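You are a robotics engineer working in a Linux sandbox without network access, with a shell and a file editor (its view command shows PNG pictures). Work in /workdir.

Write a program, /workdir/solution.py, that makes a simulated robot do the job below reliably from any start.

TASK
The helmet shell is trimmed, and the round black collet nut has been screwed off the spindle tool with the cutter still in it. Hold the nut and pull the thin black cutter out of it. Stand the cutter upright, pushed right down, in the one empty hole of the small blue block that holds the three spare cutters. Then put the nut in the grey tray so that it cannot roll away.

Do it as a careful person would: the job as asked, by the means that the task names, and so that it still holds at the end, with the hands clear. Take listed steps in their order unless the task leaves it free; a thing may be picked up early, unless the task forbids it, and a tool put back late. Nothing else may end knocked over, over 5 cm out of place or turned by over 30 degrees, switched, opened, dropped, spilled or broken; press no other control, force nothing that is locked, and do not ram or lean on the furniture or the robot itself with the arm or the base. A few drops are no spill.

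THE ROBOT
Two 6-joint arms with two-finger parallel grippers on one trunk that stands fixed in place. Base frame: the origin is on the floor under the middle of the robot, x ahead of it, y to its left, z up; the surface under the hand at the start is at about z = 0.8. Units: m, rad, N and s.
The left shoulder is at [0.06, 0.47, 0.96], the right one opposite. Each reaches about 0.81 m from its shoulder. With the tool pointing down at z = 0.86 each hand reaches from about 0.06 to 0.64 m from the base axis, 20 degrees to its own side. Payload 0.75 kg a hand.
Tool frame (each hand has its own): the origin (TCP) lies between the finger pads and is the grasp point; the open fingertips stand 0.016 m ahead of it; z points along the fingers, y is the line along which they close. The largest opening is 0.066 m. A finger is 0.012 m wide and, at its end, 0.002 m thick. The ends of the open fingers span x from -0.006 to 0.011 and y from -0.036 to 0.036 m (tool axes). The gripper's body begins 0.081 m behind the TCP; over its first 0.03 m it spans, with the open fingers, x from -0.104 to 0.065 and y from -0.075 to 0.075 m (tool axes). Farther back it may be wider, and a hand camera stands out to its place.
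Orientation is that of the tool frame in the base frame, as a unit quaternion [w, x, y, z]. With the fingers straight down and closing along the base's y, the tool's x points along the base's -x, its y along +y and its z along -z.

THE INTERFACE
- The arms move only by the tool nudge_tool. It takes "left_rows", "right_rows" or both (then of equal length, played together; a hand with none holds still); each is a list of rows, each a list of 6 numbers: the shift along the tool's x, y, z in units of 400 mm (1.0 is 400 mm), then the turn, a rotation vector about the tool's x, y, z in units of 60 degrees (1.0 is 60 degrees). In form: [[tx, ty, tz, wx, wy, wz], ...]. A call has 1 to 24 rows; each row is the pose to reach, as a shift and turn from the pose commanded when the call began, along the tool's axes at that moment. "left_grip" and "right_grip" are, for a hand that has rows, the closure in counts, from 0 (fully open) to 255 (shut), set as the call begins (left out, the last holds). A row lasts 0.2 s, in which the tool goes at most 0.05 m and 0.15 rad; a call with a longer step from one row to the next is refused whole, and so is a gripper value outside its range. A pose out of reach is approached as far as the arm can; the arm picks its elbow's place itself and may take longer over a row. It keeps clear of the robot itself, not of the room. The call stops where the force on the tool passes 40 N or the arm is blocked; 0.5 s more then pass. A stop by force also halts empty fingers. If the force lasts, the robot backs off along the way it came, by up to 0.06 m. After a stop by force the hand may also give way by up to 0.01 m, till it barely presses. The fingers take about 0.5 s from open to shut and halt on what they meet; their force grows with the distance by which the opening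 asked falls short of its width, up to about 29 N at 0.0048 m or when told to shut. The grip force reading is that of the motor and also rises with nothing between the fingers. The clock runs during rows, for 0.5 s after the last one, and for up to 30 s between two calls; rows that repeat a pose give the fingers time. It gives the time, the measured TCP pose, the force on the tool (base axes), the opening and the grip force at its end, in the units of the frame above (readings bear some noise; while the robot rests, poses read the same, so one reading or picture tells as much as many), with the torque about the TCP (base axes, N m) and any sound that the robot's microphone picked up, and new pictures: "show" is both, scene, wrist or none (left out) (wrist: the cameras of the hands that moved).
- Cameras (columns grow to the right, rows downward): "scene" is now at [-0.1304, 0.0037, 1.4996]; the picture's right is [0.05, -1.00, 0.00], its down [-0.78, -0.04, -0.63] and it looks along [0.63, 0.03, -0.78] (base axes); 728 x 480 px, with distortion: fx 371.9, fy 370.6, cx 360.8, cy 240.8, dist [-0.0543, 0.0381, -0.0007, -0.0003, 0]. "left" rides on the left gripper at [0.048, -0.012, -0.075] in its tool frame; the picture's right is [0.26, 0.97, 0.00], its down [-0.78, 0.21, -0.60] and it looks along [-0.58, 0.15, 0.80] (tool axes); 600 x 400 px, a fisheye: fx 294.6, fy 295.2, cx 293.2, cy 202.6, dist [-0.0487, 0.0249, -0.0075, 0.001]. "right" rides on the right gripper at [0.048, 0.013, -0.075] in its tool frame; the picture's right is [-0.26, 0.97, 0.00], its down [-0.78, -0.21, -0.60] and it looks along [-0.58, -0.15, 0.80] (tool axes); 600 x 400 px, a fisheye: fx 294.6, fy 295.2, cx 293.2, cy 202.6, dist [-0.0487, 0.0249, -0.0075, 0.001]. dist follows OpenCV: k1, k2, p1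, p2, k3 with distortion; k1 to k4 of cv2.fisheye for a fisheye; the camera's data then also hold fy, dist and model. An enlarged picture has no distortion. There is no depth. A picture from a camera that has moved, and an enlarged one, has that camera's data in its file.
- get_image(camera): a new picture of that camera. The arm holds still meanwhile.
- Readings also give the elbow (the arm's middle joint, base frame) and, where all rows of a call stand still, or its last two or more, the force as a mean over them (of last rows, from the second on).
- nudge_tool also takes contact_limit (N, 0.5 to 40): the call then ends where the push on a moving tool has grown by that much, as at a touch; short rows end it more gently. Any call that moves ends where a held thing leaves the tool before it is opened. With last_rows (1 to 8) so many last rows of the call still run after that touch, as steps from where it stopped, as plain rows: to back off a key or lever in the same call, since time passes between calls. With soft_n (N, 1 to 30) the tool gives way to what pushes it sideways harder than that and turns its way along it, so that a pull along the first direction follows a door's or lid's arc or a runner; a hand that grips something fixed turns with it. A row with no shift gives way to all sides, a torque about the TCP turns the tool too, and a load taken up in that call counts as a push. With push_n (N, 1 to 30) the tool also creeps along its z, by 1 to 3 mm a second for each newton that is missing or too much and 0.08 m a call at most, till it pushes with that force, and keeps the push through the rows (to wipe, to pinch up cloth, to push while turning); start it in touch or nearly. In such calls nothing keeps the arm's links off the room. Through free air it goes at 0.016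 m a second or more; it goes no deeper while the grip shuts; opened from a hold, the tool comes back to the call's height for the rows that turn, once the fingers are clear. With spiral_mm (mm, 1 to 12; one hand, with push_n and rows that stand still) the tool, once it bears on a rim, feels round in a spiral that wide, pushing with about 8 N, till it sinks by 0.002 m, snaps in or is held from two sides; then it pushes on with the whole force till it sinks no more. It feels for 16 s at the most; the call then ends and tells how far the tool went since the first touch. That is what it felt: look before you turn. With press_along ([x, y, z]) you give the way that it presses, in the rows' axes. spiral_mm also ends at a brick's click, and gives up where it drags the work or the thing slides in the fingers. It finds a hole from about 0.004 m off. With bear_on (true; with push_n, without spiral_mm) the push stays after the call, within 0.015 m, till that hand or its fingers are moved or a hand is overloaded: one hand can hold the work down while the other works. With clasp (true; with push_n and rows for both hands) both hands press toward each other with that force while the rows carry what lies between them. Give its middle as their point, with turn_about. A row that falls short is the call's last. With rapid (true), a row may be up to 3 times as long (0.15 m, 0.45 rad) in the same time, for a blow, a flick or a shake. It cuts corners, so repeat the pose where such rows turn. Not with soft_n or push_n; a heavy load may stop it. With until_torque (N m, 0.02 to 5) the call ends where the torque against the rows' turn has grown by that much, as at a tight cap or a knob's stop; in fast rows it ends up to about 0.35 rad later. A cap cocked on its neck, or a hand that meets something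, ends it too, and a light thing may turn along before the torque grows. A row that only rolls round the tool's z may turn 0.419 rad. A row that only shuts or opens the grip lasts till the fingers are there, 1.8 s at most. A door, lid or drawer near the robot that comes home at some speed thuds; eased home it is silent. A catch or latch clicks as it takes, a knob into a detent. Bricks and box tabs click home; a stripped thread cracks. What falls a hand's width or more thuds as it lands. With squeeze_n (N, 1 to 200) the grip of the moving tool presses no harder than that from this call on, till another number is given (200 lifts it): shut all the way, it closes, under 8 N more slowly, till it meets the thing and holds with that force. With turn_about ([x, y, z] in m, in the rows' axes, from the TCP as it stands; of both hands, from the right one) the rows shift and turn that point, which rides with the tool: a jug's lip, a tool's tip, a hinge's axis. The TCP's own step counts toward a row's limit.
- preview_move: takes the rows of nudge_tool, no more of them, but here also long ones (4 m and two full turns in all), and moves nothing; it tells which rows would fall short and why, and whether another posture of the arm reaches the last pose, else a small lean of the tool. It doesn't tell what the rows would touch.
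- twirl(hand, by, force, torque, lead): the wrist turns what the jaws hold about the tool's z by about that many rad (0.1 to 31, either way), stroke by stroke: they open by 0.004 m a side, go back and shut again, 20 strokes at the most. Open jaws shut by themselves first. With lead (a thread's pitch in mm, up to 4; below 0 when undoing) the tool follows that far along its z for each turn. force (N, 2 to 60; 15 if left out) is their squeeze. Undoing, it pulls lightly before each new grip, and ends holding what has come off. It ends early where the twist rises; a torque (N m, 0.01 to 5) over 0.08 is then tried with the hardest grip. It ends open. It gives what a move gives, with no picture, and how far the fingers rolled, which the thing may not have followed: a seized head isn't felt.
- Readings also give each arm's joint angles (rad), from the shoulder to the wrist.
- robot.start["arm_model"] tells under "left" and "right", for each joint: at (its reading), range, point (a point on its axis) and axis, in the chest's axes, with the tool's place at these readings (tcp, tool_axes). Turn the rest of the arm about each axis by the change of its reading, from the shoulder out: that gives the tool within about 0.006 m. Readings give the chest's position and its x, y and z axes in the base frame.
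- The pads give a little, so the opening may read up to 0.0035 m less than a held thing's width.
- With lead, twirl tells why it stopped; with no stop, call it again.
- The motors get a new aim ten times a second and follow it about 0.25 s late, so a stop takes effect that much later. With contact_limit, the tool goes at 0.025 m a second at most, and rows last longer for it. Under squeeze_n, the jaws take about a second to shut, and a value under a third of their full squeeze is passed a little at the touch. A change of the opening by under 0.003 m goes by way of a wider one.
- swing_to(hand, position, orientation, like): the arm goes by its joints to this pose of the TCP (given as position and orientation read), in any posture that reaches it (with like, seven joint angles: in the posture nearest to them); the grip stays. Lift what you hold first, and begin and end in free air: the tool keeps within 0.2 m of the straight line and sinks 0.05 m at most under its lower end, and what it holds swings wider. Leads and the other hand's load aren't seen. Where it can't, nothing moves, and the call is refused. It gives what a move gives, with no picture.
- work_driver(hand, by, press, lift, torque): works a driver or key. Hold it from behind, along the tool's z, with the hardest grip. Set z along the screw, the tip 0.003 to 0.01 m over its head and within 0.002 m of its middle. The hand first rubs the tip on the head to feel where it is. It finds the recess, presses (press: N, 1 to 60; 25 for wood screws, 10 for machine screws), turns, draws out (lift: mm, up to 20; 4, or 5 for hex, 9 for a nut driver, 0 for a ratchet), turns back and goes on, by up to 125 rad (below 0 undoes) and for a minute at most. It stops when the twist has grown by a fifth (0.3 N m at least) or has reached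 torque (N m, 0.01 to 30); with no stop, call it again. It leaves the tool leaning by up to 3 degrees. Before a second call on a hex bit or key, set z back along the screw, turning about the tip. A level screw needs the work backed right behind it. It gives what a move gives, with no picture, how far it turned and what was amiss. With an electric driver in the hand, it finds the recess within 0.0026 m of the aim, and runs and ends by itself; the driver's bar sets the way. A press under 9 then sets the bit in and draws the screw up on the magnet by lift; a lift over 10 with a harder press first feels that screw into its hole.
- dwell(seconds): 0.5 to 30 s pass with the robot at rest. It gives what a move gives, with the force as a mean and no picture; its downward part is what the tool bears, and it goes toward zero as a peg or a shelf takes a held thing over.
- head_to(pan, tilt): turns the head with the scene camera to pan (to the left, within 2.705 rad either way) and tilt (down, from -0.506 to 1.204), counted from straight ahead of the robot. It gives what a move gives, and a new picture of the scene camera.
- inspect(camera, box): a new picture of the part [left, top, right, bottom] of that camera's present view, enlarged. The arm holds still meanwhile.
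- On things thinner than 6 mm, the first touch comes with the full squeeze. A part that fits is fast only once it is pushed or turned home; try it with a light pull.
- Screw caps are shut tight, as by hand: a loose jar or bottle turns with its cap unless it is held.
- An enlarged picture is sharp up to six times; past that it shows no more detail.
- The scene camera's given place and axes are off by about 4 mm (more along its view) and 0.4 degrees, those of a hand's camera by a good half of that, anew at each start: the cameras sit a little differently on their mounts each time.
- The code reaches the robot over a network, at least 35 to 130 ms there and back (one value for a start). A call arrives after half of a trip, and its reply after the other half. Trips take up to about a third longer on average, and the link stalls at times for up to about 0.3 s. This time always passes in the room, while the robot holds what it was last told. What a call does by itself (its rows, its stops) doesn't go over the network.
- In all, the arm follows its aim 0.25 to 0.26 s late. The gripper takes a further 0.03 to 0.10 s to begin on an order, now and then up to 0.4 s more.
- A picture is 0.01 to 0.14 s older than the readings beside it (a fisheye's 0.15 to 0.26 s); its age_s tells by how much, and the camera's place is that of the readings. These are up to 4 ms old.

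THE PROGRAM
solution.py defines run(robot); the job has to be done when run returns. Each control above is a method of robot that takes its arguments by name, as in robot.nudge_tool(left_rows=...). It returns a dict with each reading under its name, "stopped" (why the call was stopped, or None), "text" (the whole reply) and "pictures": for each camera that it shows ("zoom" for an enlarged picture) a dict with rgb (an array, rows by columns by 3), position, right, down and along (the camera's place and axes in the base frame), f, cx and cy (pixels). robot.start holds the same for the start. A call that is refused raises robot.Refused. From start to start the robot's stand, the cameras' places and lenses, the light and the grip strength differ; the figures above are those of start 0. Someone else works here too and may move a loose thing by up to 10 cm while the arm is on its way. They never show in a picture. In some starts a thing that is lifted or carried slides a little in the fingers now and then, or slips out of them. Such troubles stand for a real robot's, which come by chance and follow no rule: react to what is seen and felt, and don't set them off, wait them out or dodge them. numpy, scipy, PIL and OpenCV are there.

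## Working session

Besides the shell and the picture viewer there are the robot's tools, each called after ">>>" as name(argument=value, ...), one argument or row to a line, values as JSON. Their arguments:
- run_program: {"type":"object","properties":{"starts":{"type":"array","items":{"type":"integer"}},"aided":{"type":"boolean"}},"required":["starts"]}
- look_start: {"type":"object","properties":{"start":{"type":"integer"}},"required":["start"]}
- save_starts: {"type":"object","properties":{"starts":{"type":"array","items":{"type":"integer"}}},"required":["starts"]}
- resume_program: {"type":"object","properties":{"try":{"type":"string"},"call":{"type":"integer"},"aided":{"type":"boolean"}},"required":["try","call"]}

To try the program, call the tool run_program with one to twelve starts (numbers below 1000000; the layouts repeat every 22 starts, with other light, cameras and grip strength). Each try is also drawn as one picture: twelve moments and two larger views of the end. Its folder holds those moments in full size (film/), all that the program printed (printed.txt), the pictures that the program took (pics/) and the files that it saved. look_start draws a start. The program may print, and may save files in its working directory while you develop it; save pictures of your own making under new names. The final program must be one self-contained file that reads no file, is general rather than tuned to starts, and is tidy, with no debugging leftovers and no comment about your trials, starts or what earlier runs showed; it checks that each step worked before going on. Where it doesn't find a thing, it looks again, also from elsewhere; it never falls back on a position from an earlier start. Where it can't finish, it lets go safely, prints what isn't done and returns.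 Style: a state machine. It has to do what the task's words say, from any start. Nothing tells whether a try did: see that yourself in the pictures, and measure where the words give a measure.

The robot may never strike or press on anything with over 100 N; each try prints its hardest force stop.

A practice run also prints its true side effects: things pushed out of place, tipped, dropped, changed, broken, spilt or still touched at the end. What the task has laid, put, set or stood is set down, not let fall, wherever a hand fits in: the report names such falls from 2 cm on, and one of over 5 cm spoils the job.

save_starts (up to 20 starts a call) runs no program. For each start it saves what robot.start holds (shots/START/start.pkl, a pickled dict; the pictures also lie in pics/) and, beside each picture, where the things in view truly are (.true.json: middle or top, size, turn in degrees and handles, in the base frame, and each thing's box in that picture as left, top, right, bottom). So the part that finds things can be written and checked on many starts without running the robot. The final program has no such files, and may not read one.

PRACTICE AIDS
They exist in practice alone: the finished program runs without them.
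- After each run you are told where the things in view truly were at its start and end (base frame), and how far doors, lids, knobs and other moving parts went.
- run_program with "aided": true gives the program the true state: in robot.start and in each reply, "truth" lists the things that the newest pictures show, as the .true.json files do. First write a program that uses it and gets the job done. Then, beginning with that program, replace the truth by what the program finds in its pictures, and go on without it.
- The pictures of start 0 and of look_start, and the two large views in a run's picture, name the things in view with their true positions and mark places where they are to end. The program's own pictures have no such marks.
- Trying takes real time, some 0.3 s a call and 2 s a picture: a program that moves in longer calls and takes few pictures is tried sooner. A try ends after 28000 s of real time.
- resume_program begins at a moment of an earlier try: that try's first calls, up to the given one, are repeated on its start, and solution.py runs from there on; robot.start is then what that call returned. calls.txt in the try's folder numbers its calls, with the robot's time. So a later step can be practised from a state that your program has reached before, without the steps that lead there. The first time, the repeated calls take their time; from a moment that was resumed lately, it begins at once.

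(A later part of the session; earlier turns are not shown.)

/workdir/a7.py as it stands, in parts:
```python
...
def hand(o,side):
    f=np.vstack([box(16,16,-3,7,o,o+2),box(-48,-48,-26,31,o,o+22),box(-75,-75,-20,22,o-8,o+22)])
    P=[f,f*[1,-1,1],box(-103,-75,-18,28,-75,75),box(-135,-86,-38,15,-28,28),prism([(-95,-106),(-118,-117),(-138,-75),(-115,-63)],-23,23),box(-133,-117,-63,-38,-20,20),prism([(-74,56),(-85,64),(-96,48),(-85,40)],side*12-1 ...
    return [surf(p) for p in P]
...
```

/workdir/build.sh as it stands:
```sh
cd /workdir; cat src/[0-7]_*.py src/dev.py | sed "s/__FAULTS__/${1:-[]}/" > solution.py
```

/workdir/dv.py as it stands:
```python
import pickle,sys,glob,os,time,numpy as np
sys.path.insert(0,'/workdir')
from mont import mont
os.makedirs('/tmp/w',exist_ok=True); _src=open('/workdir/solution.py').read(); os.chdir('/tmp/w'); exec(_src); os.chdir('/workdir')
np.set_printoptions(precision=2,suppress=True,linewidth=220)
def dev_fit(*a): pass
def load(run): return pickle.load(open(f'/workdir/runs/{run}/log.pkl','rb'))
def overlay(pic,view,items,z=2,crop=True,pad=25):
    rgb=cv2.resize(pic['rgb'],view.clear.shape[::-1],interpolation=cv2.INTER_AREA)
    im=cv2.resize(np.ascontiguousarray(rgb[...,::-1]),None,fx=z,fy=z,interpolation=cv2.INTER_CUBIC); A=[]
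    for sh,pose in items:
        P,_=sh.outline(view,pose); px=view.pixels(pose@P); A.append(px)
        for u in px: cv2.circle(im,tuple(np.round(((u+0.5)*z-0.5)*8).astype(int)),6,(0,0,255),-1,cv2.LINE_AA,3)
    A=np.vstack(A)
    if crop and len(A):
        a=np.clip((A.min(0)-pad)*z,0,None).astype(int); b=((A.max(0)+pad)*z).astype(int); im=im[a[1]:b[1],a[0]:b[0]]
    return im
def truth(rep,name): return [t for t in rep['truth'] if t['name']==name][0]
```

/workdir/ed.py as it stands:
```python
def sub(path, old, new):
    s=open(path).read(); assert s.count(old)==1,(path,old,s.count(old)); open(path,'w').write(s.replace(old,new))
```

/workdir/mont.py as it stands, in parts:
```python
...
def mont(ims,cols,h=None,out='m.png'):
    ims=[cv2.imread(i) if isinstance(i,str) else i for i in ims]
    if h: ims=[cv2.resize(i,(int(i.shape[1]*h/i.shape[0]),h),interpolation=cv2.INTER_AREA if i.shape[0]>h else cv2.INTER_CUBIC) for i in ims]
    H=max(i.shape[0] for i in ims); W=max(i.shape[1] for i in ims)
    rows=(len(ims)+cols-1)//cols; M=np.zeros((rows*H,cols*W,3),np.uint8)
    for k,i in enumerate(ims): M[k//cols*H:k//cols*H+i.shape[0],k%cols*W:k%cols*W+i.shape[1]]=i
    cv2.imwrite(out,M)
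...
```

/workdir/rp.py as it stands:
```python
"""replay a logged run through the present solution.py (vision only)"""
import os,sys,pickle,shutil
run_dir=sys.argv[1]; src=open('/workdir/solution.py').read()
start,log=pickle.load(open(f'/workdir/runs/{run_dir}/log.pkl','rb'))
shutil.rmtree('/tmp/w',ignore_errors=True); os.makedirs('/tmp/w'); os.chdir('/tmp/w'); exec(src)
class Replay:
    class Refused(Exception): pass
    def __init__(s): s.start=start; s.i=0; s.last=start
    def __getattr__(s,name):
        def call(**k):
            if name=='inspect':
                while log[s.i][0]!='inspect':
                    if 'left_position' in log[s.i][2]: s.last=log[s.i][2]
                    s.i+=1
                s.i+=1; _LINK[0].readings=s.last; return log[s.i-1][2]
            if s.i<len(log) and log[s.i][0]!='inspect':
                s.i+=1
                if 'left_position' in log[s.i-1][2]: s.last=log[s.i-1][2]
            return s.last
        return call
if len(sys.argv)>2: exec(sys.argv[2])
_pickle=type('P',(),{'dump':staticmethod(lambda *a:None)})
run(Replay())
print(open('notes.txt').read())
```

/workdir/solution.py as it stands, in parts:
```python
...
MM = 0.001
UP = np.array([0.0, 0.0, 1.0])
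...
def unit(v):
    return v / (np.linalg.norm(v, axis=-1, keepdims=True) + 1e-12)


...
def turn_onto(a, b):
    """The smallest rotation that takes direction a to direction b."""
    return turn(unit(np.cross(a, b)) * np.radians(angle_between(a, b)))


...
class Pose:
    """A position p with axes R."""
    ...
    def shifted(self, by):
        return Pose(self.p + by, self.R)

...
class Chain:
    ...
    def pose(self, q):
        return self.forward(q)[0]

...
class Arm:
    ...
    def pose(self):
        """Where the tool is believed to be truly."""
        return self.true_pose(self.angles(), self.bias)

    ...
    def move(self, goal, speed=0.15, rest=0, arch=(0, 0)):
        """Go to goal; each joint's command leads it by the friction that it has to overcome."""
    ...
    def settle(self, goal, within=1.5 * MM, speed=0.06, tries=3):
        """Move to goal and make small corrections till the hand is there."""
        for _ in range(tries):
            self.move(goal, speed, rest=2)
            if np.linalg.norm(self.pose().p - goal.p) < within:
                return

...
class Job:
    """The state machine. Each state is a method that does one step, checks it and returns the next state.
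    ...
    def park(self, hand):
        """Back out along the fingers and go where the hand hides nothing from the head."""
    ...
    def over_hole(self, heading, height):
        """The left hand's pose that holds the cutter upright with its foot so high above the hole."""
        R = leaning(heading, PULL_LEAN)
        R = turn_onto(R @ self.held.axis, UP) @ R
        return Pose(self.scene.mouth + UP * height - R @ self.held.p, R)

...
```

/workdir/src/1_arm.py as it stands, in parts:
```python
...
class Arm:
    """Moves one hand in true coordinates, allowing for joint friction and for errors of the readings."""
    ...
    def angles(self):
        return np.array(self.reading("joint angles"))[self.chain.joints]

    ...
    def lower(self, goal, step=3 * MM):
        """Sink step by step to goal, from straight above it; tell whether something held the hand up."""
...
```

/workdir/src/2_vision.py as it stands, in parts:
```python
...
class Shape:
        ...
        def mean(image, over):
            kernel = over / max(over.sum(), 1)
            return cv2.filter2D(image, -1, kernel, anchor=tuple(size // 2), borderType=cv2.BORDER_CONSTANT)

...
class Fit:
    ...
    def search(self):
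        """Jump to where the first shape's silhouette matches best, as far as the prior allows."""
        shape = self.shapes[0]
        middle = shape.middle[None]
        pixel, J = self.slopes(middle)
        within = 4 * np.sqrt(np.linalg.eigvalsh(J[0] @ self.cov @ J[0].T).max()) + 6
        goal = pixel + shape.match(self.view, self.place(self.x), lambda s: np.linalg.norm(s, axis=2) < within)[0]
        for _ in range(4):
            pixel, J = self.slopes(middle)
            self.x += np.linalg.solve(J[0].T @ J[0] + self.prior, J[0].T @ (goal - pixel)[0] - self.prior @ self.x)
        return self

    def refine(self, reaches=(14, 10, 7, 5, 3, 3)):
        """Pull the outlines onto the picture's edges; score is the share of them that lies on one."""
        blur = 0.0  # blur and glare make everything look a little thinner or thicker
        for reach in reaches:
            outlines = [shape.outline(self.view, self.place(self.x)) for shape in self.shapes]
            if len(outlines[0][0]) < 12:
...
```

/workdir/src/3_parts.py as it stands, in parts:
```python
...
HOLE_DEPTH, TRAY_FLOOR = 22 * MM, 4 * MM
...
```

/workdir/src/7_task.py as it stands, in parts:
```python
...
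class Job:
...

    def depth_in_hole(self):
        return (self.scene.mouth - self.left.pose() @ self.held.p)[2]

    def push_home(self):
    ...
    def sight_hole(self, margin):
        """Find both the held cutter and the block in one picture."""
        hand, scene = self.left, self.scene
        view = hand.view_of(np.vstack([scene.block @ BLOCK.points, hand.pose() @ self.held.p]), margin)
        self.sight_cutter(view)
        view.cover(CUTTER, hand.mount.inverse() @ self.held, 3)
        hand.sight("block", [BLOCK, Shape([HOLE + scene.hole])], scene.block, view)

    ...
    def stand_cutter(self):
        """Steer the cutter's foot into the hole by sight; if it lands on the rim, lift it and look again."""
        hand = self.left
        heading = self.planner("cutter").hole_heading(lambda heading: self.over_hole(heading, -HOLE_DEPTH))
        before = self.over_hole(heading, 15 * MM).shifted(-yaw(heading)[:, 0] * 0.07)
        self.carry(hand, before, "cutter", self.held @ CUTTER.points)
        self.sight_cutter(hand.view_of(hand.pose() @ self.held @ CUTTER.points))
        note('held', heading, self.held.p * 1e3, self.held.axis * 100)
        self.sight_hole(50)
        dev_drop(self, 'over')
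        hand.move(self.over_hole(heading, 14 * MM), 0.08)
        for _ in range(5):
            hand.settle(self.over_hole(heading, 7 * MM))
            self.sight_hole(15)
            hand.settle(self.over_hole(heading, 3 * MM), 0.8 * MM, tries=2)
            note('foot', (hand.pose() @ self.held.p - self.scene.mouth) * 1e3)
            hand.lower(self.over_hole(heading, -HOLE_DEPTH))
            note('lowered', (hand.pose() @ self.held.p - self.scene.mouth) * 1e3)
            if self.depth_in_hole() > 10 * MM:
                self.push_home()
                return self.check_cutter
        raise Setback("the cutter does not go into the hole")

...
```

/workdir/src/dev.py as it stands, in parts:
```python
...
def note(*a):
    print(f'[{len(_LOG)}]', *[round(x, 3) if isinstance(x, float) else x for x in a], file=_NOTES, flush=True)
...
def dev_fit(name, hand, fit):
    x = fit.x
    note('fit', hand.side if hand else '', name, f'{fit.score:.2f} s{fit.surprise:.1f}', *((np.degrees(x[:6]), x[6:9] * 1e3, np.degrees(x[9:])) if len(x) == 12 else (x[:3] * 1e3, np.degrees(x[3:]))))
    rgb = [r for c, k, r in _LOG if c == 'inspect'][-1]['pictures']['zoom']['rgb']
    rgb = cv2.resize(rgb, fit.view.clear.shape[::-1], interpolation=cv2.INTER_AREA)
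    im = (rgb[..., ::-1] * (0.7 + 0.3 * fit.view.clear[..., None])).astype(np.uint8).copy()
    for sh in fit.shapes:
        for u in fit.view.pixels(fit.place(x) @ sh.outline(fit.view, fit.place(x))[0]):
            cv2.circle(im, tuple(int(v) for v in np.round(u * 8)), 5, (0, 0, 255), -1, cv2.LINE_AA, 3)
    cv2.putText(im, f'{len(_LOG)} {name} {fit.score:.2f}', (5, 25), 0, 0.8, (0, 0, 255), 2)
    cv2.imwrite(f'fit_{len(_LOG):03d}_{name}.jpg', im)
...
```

```bash
cd /workdir && cat tr.py; python tr.py 022_start31 left 66 94; python - <<'E'
import glob,re
from collections import Counter
c=Counter()
for f in sorted(glob.glob('runs/0[12]*/notes.txt')):
    t=open(f).read()
    if 'lowered' not in t: continue
    seg=t.split('== check_cutter')[0]
    n=seg.count('lowered'); c[n]+=1
    if n>1: print(f[5:-10],n,re.findall(r'foot (\[.*\])',seg)[:3])
print(c)
E
```

```text
"""tr.py RUN side from to : print a hand's readings per call"""
import sys,pickle,numpy as np
np.set_printoptions(precision=1,suppress=True,linewidth=200)
start,log=pickle.load(open(f'/workdir/runs/{sys.argv[1]}/log.pkl','rb')); s=sys.argv[2]
for i in range(int(sys.argv[3]),min(len(log),int(sys.argv[4]))+1):
    c,k,r=log[i-1]
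    if s+'_position' in r and (s+'_rows' in k):
        print(i,len(k[s+'_rows']),k.get(s+'_grip',''),np.array(r[s+'_position'])*1e3,np.array(r[s+'_force']),round(r[s+'_opening']*1e3,1),[(t['name'][-4:],t.get('centre')) for t in r.get('truth',[]) if t['name'] in('collet nut','scrap tray')],(r['stopped'] or '')[:40])
    elif c!='nudge_tool': print(i,c)
66 inspect
67 inspect
68 6  [432.2 103.8 895.5] [-8.7 10.6  2.2] 5.3 [] 
69 3  [435.  105.3 886.7] [ 1.  -0.9  4.6] 5.3 [] 
70 3  [434.2 107.2 886.6] [ 4.2 -4.5 -6.9] 5.3 [] 
71 3  [434.1 105.7 887. ] [ 5.3 -8.4 -5. ] 5.3 [] 
72 inspect
73 3  [432.6 105.2 883. ] [ 2.  -2.   5.6] 5.3 [] 
74 3  [432.7 106.  881.3] [-6.   8.4  4.1] 5.3 [] 
75 1  [433.9 105.5 881.2] [-6.5  6.9  8.1] 5.3 [] 
76 2  [435.  105.2 881.1] [-4.   0.1 13.6] 5.3 [] 
77 3  [433.4 109.3 881.9] [ 3.8 -6.4 -8.8] 5.3 [] 
78 3  [433.7 108.6 884.2] [ 3.  -5.6 -7.8] 5.3 [] 
79 3  [433.1 107.5 884.8] [ 2.7 -4.1 -7.5] 5.3 [] 
80 inspect
81 3  [433.8 106.2 881.3] [-3.5  3.5  5. ] 5.3 [] 
82 3  [434. 106. 882.] [ 2.5 -4.6 -4.9] 5.3 [] 
83 1  [434.3 105.9 881.2] [-3.5  2.8  8.4] 5.3 [] 
84 2  [435.9 104.9 880.9] [-2.5  0.1 11.6] 5.3 [] 
85 2  [436.5 105.  880.4] [-5.7  6.2 14.4] 5.3 [] 
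86 3  [435.6 107.8 884.3] [-0.4  1.3 -9.1] 5.3 [] 
87 3  [435.7 106.7 887. ] [ 6.4 -8.7 -7.8] 5.3 [] 
88 3  [434.9 106.  886.9] [  7.3 -12.9  -5.5] 5.3 [] 
89 inspect
90 3  [433.7 106.4 882.4] [-0.2  0.3  4.9] 5.3 [] 
91 3  [434.5 107.7 882.8] [  6.6 -10.4  -3.8] 5.3 [] 
92 1  [434.8 106.9 880.9] [-3.4  3.2 10.3] 5.3 [] 
93 1  [435.4 105.9 880.8] [-1.4  0.3 10.8] 5.3 [] 
94 3  [434.7 106.5 884.6] [ 1.7 -3.2 -8.4] 5.3 [] 
011_start3 2 ['[-0.3  1.2  5.9] held [34.2  0.1 36.6] [-74.1  -0.6 -67.2]', '[-0.5  0.7  1.9]', '[-0.1 -0.3  6.4] held [34.2  0.1 36.6] [-74.1  -0.6 -67.2]']
016_start22 2 ['[-0.3  2.3 -0.3]', '[-1.   1.  -0.7]']
017_start30 6 ['[-1.4  0.4  0.7]', '[-1.1  1.3  2.4]', '[0.  0.2 2.3]']
020_start31 2 ['[-2.8  0.7 -0.2]', '[-0.9 -1.6  1.6]']
020_start32 2 ['[-1.   1.4  1.1]', '[ 0.5 -0.   2.1]']
021_start29 3 ['[-0.2  1.4  1.3]', '[-1.3  1.2  0. ]', '[-0.7 -0.1  1.8]']
022_start26 3 ['[-1.3 -0.2  1.7]', '[-0.7  1.   1.4]', '[-1.5  0.4 -0.1]']
022_start31 6 ['[-3.   0.7 -0.4]', '[-2.2 -0.7  0.9]', '[-1.4  0.7  0.9]']
Counter({1: 50, 2: 4, 6: 2, 3: 2})
```

```bash
cd /workdir && cat > hook.py <<'E'
_p0=Arm.play
def _p1(self,commands,**k):
    a0,c0=self.angles(),self.command.copy()
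    _p0(self,commands,**k)
    if self.side=='left' and np.abs(self.angles()-a0).max()<0.06 and not k:
        note('JJ dc',((self.command-c0)*1e3).round(),'dq',((self.angles()-a0)*1e3).round(1),'lead',((self.command-self.angles())*1e3).round())
Arm.play=_p1
E
for s in 31 26; do python rp.py 022_start$s "exec(open('/workdir/hook.py').read())" | grep -A42 -m1 "== stand_cutter" | grep "JJ\|foot\|lowered" | cut -c1-150 | sed 's/\.\([] ]\)/\1/g' ; echo; done
```

```text
[64] JJ dc [ -0  -0   0  -1   0 -11] dq [ 0  0  2  0  0 -5] lead [  1 -14   0  -5  -2  10]
[69] JJ dc [ -6  16  19 -27  -9  35] dq [-10  18   5 -25 -19  31] lead [  1  15   7 -17  -0   1]
[70] JJ dc [  6 -34   0   0  10  -6] dq [  3   0   0   7  12 -12] lead [  4 -19   7 -24  -2   7]
[71] JJ dc [ 1 -2  0  0 -8  7] dq [ 0  0  0 -3 -5  5] lead [  5 -20   7 -21  -5   9]
[73] JJ dc [ 1 44  4 -9 -1 15] dq [  4   7   4 -12  -2  25] lead [  2  16   7 -19  -5  -0]
[74] JJ dc [-7 -1  0  0  1 -7] dq [ -2   2   0   8   0 -19] lead [ -4  14   8 -27  -4  11]
[74] foot [-3   0.7 -0.4]
[75] JJ dc [ -1  10   4 -17  -5  30] dq [  0   3  -2 -15   0  21] lead [ -4  21  13 -28  -9  20]
[76] JJ dc [-1 13  4 -8 -4 10] dq [  0   4   0 -16   0  19] lead [ -5  30  18 -20 -13  11]
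[76] lowered [ 0.6 -1.2 -0.2]
[77] JJ dc [ -0 -64  -7  43  22 -55] dq [ -4  -9   0  45  11 -49] lead [ -1 -26  10 -22  -3   5]
[78] JJ dc [ 8 -9 -0 -7 -8  7] dq [ 0 -4  0 -2 -2 -2] lead [  6 -30  10 -27  -9  15]
[79] JJ dc [ 1  0 -0  0 -2  0] dq [ 4 -1  0  0  0  4] lead [  4 -29  10 -27 -11  11]
[81] JJ dc [ -1  53  -1 -12   1  17] dq [  0  10  -2 -15  -5  14] lead [  2  13  12 -24  -5  13]
[82] JJ dc [ -1 -34   0   0   1   0] dq [ 0 -2  0 -4  0  7] lead [  1 -19  12 -20  -4   6]
[82] foot [-2.2 -0.7  0.9]
[83] JJ dc [ -1  44   3 -14  -3  18] dq [ 0  4  0 -8  0 12] lead [ -1  22  14 -26  -7  13]
[84] JJ dc [-1 11  2 -8 -5 11] dq [  0   5   2 -23  -2  14] lead [ -2  27  14 -11 -10   9]
[85] JJ dc [-1 10  1 -8 -3 11] dq [-2  0  0 -7 -2  7] lead [ -1  37  15 -12 -10  13]
[85] lowered [ 1.5 -1.1 -0.7]
[86] JJ dc [  1 -73 -26  48  24 -62] dq [ -2  -9 -11  56  18 -51] lead [  1 -27   1 -20  -5   2]
[87] JJ dc [ 4 -8 14 -7 -9  5] dq [ 2 -5  0  1 -4  0] lead [  4 -30  15 -28 -10   7]
[88] JJ dc [ 1 -0  3  0 -1  2] dq [ 2 -2  2 -5 -1  4] lead [  2 -28  16 -23 -10   6]
[90] JJ dc [ -1  49   6 -18  -4  26] dq [  0   6  12 -17 -13  21] lead [  1  14  10 -24  -1  10]
[91] JJ dc [ -1 -34  -0   0  10   0] dq [  0   0   0 -11   9  15] lead [  0 -20  10 -13   0  -5]
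[91] foot [-1.4  0.7  0.9]
[92] JJ dc [ -1  44   3 -14 -13  17] dq [  0   7   0 -10  -2   7] lead [ -0  18  13 -17 -10   5]

[63] JJ dc [-0  0 -0  0  0 -0] dq [0 0 0 0 0 0] lead [  1 -17  -0  -2   1   3]
[68] JJ dc [ -0  12   0 -22  -9  32] dq [  0  12  -3 -19  -7  29] lead [ -3  17  -4 -12   1  -0]
[69] JJ dc [-0 -0 14  0  8 -6] dq [-2  2  1 -4  2  2] lead [-2 14  9 -8  7 -8]
[71] JJ dc [  8   6   5 -11   1  24] dq [ 5  7  4 -9  2 14] lead [  2  13  10 -10   6   1]
[72] JJ dc [-1 -1  1  0 -0 -6] dq [0 0 1 0 0 0] lead [  0  12  10 -10   5  -5]
[72] foot [-1.3 -0.2  1.7]
[73] JJ dc [ -1  12   2  -9 -15  19] dq [-1  5  0 -7 -9  7] lead [  0  19  13 -12  -0   7]
[74] JJ dc [-0  7  2 -6  0 10] dq [  0   0   4 -12  -3  16] lead [-0 26 10 -6  3  1]
[75] JJ dc [-0 13  1 -6 -0  7] dq [  1   2   2 -14  -2  10] lead [-1 36 10  2  5 -2]
[75] lowered [ 1  -2.2 -0.8]
[76] JJ dc [ -1 -69 -26  36  18 -48] dq [ -1  -9  -7  44  12 -45] lead [ -2 -24  -9  -6  11  -5]
[77] JJ dc [-0 -7 -2 -7  1 -2] dq [  0  -9  -2 -11   2   3] lead [ -2 -21  -8  -2  10  -9]
[78] JJ dc [-0 41  0  7  0  0] dq [  0   2  -3  20   3 -10] lead [ -2  17  -5 -14   7   1]
[80] JJ dc [  1   9  15 -14 -14  18] dq [  0   9   5 -20  -8  23] lead [-1 18  5 -9  1 -4]
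[81] JJ dc [  1   0 -14   0   8  -7] dq [ 0  1  0  2  5 -6] lead [  0  17  -9 -11   4  -4]
[81] foot [-0.7  1   1.4]
[82] JJ dc [  1   8   1  -9 -13  20] dq [ 0  6 -4 -3 -9 11] lead [  1  19  -4 -17   0   5]
[83] JJ dc [ 1  7 17 -6  1 10] dq [  3   3   2 -18  -2  19] lead [-1 23 11 -5  3 -4]
[84] JJ dc [-4 10  5 -6 -0 -0] dq [ 0  0  0 -7  0  0] lead [-5 32 16 -4  3 -4]
[84] lowered [ 1.1 -3.6 -0 ]
[85] JJ dc [ -2 -66 -26  37  18 -42] dq [ -5 -10  -3  46  13 -45] lead [ -1 -24  -6 -13   7  -2]
[86] JJ dc [ 8 -7  1 -7  2  7] dq [ 5 -4 -2 -9  7  8] lead [  1 -27  -3 -12   2  -2]
[87] JJ dc [ -6  -1  13   0 -10  -5] dq [-2 -3  2 -2 -6  2] lead [ -3 -26   8 -10  -2 -10]
[89] JJ dc [ -0  48   8 -12   0  21] dq [  0   7  10 -19  -5  21] lead [ -3  15   6  -3   4 -10]
[90] JJ dc [ -0 -34  -2   2   5  -7] dq [ -1   0   2   9   0 -12] lead [ -2 -19   3 -10   9  -6]
[90] foot [-1.5  0.4 -0.1]
[91] JJ dc [  1  45  -0 -13  -4  25] dq [  0   8   0 -14   0  21] lead [ -1  18   2 -10   5  -2]
```

```bash
cd /workdir && cat > servo_test.py <<'E'

def run(robot):
    job = Job(robot); hand = job.left
    job.park(job.right); job.park(hand)
    job.held = Pose([35.8 * MM, 0, 35.5 * MM], turn_onto(UP, unit(np.array([-76.3, 0, -64.6]))))
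    out = {}
    class S: pass
    job.scene = S()
    for rep, y in enumerate((0.075, 0.125, 0.175, 0.10)):
        job.scene.mouth = np.array([0.45, y, 0.88]); mouth = job.scene.mouth
        at = lambda h: job.over_hole(0, h * MM)
        foot = lambda: hand.pose() @ job.held.p - mouth
        def s0():
            hand.settle(at(7)); hand.settle(at(3), 0.8 * MM, tries=2); hand.move(at(0), 0.03)
        def stepped(gain, heights, rest):
            def f():
                lead = np.zeros(3)
                for h in heights:
                    hand.move(at(h).shifted(lead), 0.03, rest=rest)
                    lead -= gain * foot() * [1, 1, 0]
            return f
        H = (11, 8.5, 6, 4, 2, 0)
        for name, f in (('s0', s0), ('g0', stepped(0, H, 0)), ('g3', stepped(0.3, H, 0)), ('g6', stepped(0.6, H, 0)), ('g4r', stepped(0.4, H, 2))):
            hand.move(at(15).shifted([-0.07, 0, 0]), 0.12, rest=2)
            for again in range(2):
                hand.move(at(14), 0.08); f()
                out.setdefault(name, []).append(foot() * 1e3)
    _pickle.dump(out, open('servo.pkl', 'wb'))
E
sh build.sh; cat servo_test.py >> solution.py
```

```text
(no output)
```

>>> run_program(
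  starts=[31,26,30,29],
)

```text
start 31: the program ran to its end; ended at 334 s after 293 calls; force stops 0; side effects: none; picture: runs/023_start31/film.png
truly, at the start (base frame, m): collet nut middle [0.47, 0.0, 0.812], turned -90.0 degrees; black router burr middle [0.47, 0.0, 0.839], turned -90.0 degrees; fourth burr stand hole top [0.45, 0.125, 0.808], turned -90.0 degrees; scrap tray middle [0.45, -0.19, 0.822], turned -90.0 degrees; thick router burr middle [0.45, 0.155, 0.833], turned -90.0 degrees; slim router burr middle [0.45, 0.185, 0.833], turned -90.0 degrees; medium router burr middle [0.45, 0.215, 0.833], turned -90.0 degrees; burr stand middle [0.45, 0.17, 0.815], turned -90.0 degrees; toggle clamp lever middle [0.629, -0.297, 0.917], turned to -0.0 degrees (shut 0.0, open 62.0); spindle tool middle [0.69, 0.141, 0.867], turned 0.0 degrees
truly, at the end (base frame, m): collet nut middle [0.47, 0.0, 0.812], turned -90.0 degrees; black router burr middle [0.47, 0.0, 0.839], turned -90.0 degrees; fourth burr stand hole top [0.45, 0.125, 0.808], turned -90.0 degrees; scrap tray middle [0.45, -0.19, 0.822], turned -90.0 degrees; thick router burr middle [0.45, 0.155, 0.833], turned -90.0 degrees; slim router burr middle [0.45, 0.185, 0.833], turned -90.0 degrees; burr stand middle [0.45, 0.17, 0.815], turned -90.0 degrees; medium router burr middle [0.45, 0.215, 0.833], turned -90.0 degrees; spindle tool middle [0.69, 0.141, 0.867], turned 0.0 degrees; toggle clamp lever middle [0.629, -0.297, 0.917], turned to -0.0 degrees (shut 0.0, open 62.0); spindle cable middle [0.799, 0.308, 0.817]
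truly, parts that move: toggle clamp lever turns from 0 (shut) to 62 (open) degrees: -0 at the start, -0 to -0 on the way, -0 at the end

start 26: the program ran to its end; ended at 326 s after 291 calls; force stops 0; side effects: none; picture: runs/023_start26/film.png
truly, at the start (base frame, m): collet nut middle [0.47, -0.05, 0.812], turned -90.0 degrees; black router burr middle [0.47, -0.05, 0.839], turned -90.0 degrees; fourth burr stand hole top [0.45, 0.075, 0.808], turned -90.0 degrees; scrap tray middle [0.45, -0.24, 0.822], turned -90.0 degrees; thick router burr middle [0.45, 0.105, 0.833], turned -90.0 degrees; slim router burr middle [0.45, 0.135, 0.833], turned -90.0 degrees; medium router burr middle [0.45, 0.165, 0.833], turned -90.0 degrees; burr stand middle [0.45, 0.12, 0.815], turned -90.0 degrees; toggle clamp lever middle [0.629, -0.347, 0.917], turned to -0.0 degrees (shut 0.0, open 62.0)
truly, at the end (base frame, m): collet nut middle [0.47, -0.05, 0.812], turned -90.0 degrees; black router burr middle [0.47, -0.05, 0.839], turned -90.0 degrees; fourth burr stand hole top [0.45, 0.075, 0.808], turned -90.0 degrees; scrap tray middle [0.45, -0.24, 0.822], turned -90.0 degrees; thick router burr middle [0.45, 0.105, 0.833], turned -90.0 degrees; slim router burr middle [0.45, 0.135, 0.833], turned -90.0 degrees; medium router burr middle [0.45, 0.165, 0.833], turned -90.0 degrees; burr stand middle [0.45, 0.12, 0.815], turned -90.0 degrees; spindle tool middle [0.69, 0.091, 0.867], turned 0.0 degrees; toggle clamp lever middle [0.629, -0.347, 0.917], turned to -0.0 degrees (shut 0.0, open 62.0); spindle cable middle [0.799, 0.257, 0.817]
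truly, parts that move: toggle clamp lever turns from 0 (shut) to 62 (open) degrees: -0 at the start, -0 to -0 on the way, -0 at the end

start 30: the program ran to its end; ended at 332 s after 294 calls; force stops 0; side effects: none; picture: runs/023_start30/film.png
truly, at the start (base frame, m): collet nut middle [0.47, 0.05, 0.812], turned -90.0 degrees; black router burr middle [0.47, 0.05, 0.839], turned -90.0 degrees; fourth burr stand hole top [0.45, 0.175, 0.808], turned -90.0 degrees; scrap tray middle [0.45, -0.14, 0.822], turned -90.0 degrees; thick router burr middle [0.45, 0.205, 0.833], turned -90.0 degrees; slim router burr middle [0.45, 0.235, 0.833], turned -90.0 degrees; medium router burr middle [0.45, 0.265, 0.833], turned -90.0 degrees; burr stand middle [0.45, 0.22, 0.815], turned -90.0 degrees; toggle clamp lever middle [0.629, -0.247, 0.917], turned to -0.0 degrees (shut 0.0, open 62.0); spindle tool middle [0.69, 0.191, 0.867], turned 0.0 degrees
truly, at the end (base frame, m): collet nut middle [0.47, 0.05, 0.812], turned -90.0 degrees; black router burr middle [0.47, 0.05, 0.839], turned -90.0 degrees; fourth burr stand hole top [0.45, 0.175, 0.808], turned -90.0 degrees; scrap tray middle [0.45, -0.14, 0.822], turned -90.0 degrees; thick router burr middle [0.45, 0.205, 0.833], turned -90.0 degrees; burr stand middle [0.45, 0.22, 0.815], turned -90.0 degrees; slim router burr middle [0.45, 0.235, 0.833], turned -90.0 degrees; medium router burr middle [0.45, 0.265, 0.833], turned -90.0 degrees; spindle tool middle [0.69, 0.191, 0.867], turned 0.0 degrees; toggle clamp lever middle [0.629, -0.247, 0.917], turned to -0.0 degrees (shut 0.0, open 62.0); spindle cable middle [0.799, 0.358, 0.817]
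truly, parts that move: toggle clamp lever turns from 0 (shut) to 62 (open) degrees: -0 at the start, -0 to -0 on the way, -0 at the end

start 29: the program ran to its end; ended at 330 s after 293 calls; force stops 0; side effects: none; picture: runs/023_start29/film.png
truly, at the start (base frame, m): collet nut middle [0.47, -0.05, 0.812], turned -90.0 degrees; black router burr middle [0.47, -0.05, 0.839], turned -90.0 degrees; fourth burr stand hole top [0.45, 0.075, 0.808], turned -90.0 degrees; scrap tray middle [0.45, -0.24, 0.822], turned -90.0 degrees; thick router burr middle [0.45, 0.105, 0.833], turned -90.0 degrees; slim router burr middle [0.45, 0.135, 0.833], turned -90.0 degrees; medium router burr middle [0.45, 0.165, 0.833], turned -90.0 degrees; burr stand middle [0.45, 0.12, 0.815], turned -90.0 degrees; toggle clamp lever middle [0.629, -0.347, 0.917], turned to -0.0 degrees (shut 0.0, open 62.0)
truly, at the end (base frame, m): collet nut middle [0.47, -0.05, 0.812], turned -90.0 degrees; black router burr middle [0.47, -0.05, 0.839], turned -90.0 degrees; fourth burr stand hole top [0.45, 0.075, 0.808], turned -90.0 degrees; scrap tray middle [0.45, -0.24, 0.822], turned -90.0 degrees; thick router burr middle [0.45, 0.105, 0.833], turned -90.0 degrees; slim router burr middle [0.45, 0.135, 0.833], turned -90.0 degrees; burr stand middle [0.45, 0.12, 0.815], turned -90.0 degrees; medium router burr middle [0.45, 0.165, 0.833], turned -90.0 degrees; spindle tool middle [0.69, 0.091, 0.867], turned 0.0 degrees; toggle clamp lever middle [0.629, -0.347, 0.917], turned to -0.0 degrees (shut 0.0, open 62.0); spindle cable middle [0.799, 0.257, 0.817]
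truly, parts that move: toggle clamp lever turns from 0 (shut) to 62 (open) degrees: -0 at the start, -0 to -0 on the way, -0 at the end
```

```bash
cd /workdir && cat > sv.py <<'E'
import glob,pickle,numpy as np,sys
np.set_printoptions(precision=2,suppress=True,linewidth=200)
A={}
for f in sorted(glob.glob(f'runs/{sys.argv[1]}_*/servo.pkl')):
    o=pickle.load(open(f,'rb'))
    print(f[5:17],{k:round(float(np.sqrt((np.array(v)[:,:2]**2).sum(1).mean())),2) for k,v in o.items()})
    for k,v in o.items(): A.setdefault(k,[]).extend(v)
for k,v in A.items():
    v=np.array(v); r=np.linalg.norm(v[:,:2],axis=1); print(k,'mean',v.mean(0),'sd',v.std(0),'median',np.median(r).round(2),'<1.2',(r<1.2).mean().round(2),'first',(r[::2]<1.2).mean().round(2))
E
python sv.py 023
```

```text
023_start26/ {'s0': 1.36, 'g0': 1.02, 'g3': 1.11, 'g6': 1.3, 'g4r': 1.18}
023_start29/ {'s0': 1.28, 'g0': 1.01, 'g3': 0.85, 'g6': 1.36, 'g4r': 0.69}
023_start30/ {'s0': 1.12, 'g0': 1.18, 'g3': 1.34, 'g6': 1.48, 'g4r': 1.32}
023_start31/ {'s0': 1.65, 'g0': 1.8, 'g3': 1.62, 'g6': 1.6, 'g4r': 1.03}
s0 mean [-0.3  -0.25  0.09] sd [0.83 1.02 1.48] median 1.26 <1.2 0.47 first 0.44
g0 mean [-0.68 -0.38 -0.41] sd [0.73 0.72 1.29] median 1.18 <1.2 0.53 first 0.62
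g3 mean [ 0.09 -0.04 -0.48] sd [0.8  0.97 1.32] median 1.0 <1.2 0.59 first 0.69
g6 mean [-0.21 -0.13 -0.48] sd [0.97 1.03 1.  ] median 1.22 <1.2 0.47 first 0.5
g4r mean [ 0.11 -0.1  -0.45] sd [0.74 0.77 1.12] median 0.92 <1.2 0.69 first 0.94
```

```bash
cd /workdir && python - <<'E'
from ed import sub
sub('src/7_task.py','''        hand.move(self.over_hole(heading, 14 * MM), 0.08)
        for _ in range(5):
            hand.settle(self.over_hole(heading, 7 * MM))
            self.sight_hole(15)
            hand.settle(self.over_hole(heading, 3 * MM), 0.8 * MM, tries=2)
            note('foot', (hand.pose() @ self.held.p - self.scene.mouth) * 1e3)
            hand.lower(self.over_hole(heading, -HOLE_DEPTH))
            note('lowered', (hand.pose() @ self.held.p - self.scene.mouth) * 1e3)
            if self.depth_in_hole() > 10 * MM:
''','''        for _ in range(4):
            hand.move(self.over_hole(heading, 18 * MM), 0.08)
            lead = self.descend(heading, (14, 10.5, 7.5), np.zeros(3))
            self.sight_hole(15)
            lead = self.descend(heading, (5.5, 3.5, 1.8), lead)
            note('foot', self.foot_from_hole() * 1e3, lead * 1e3)
            hand.lower(self.over_hole(heading, -HOLE_DEPTH).shifted(lead))
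            note('lowered', self.foot_from_hole() * 1e3)
            if self.foot_from_hole()[2] < -10 * MM:
''')
sub('src/7_task.py','''    def depth_in_hole(self):
        return (self.scene.mouth - self.left.pose() @ self.held.p)[2]
''','''    def foot_from_hole(self):
        return self.left.pose() @ self.held.p - self.scene.mouth

    def descend(self, heading, heights, lead):
        """Bring the cutter down through these heights (mm), learning the sideways lead that keeps it over the hole."""
        for height in heights:
            self.left.move(self.over_hole(heading, height * MM).shifted(lead), 0.03, rest=2)
            lead = lead - 0.4 * self.foot_from_hole() * [1, 1, 0]
        return lead
''')
E
sh build.sh; cat > b20.py <<'E'
from dv import *
ims=[]
for run,idx in (('022_start32',(110,118)),('022_start29',(109,117,121,126,130)),('022_start26',(128,136,140,145,149)),('022_start31',(175,179,183))):
    start,log=load(run)
    for i in idx:
        for j in ((i-1,i) if run=='022_start26' else (i,)):
            im=np.ascontiguousarray(log[j-1][2]['pictures']['zoom']['rgb'][...,::-1]); im=cv2.resize(im,(330,int(330*im.shape[0]/im.shape[1])))[:300].copy()
            cv2.putText(im,f'{run[-2:]} {j} {log[j-1][1]["camera"]}',(5,20),0,0.6,(0,0,255),2); ims.append(im)
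mont(ims,5)
E
python b20.py
```

```text
(no output)
```

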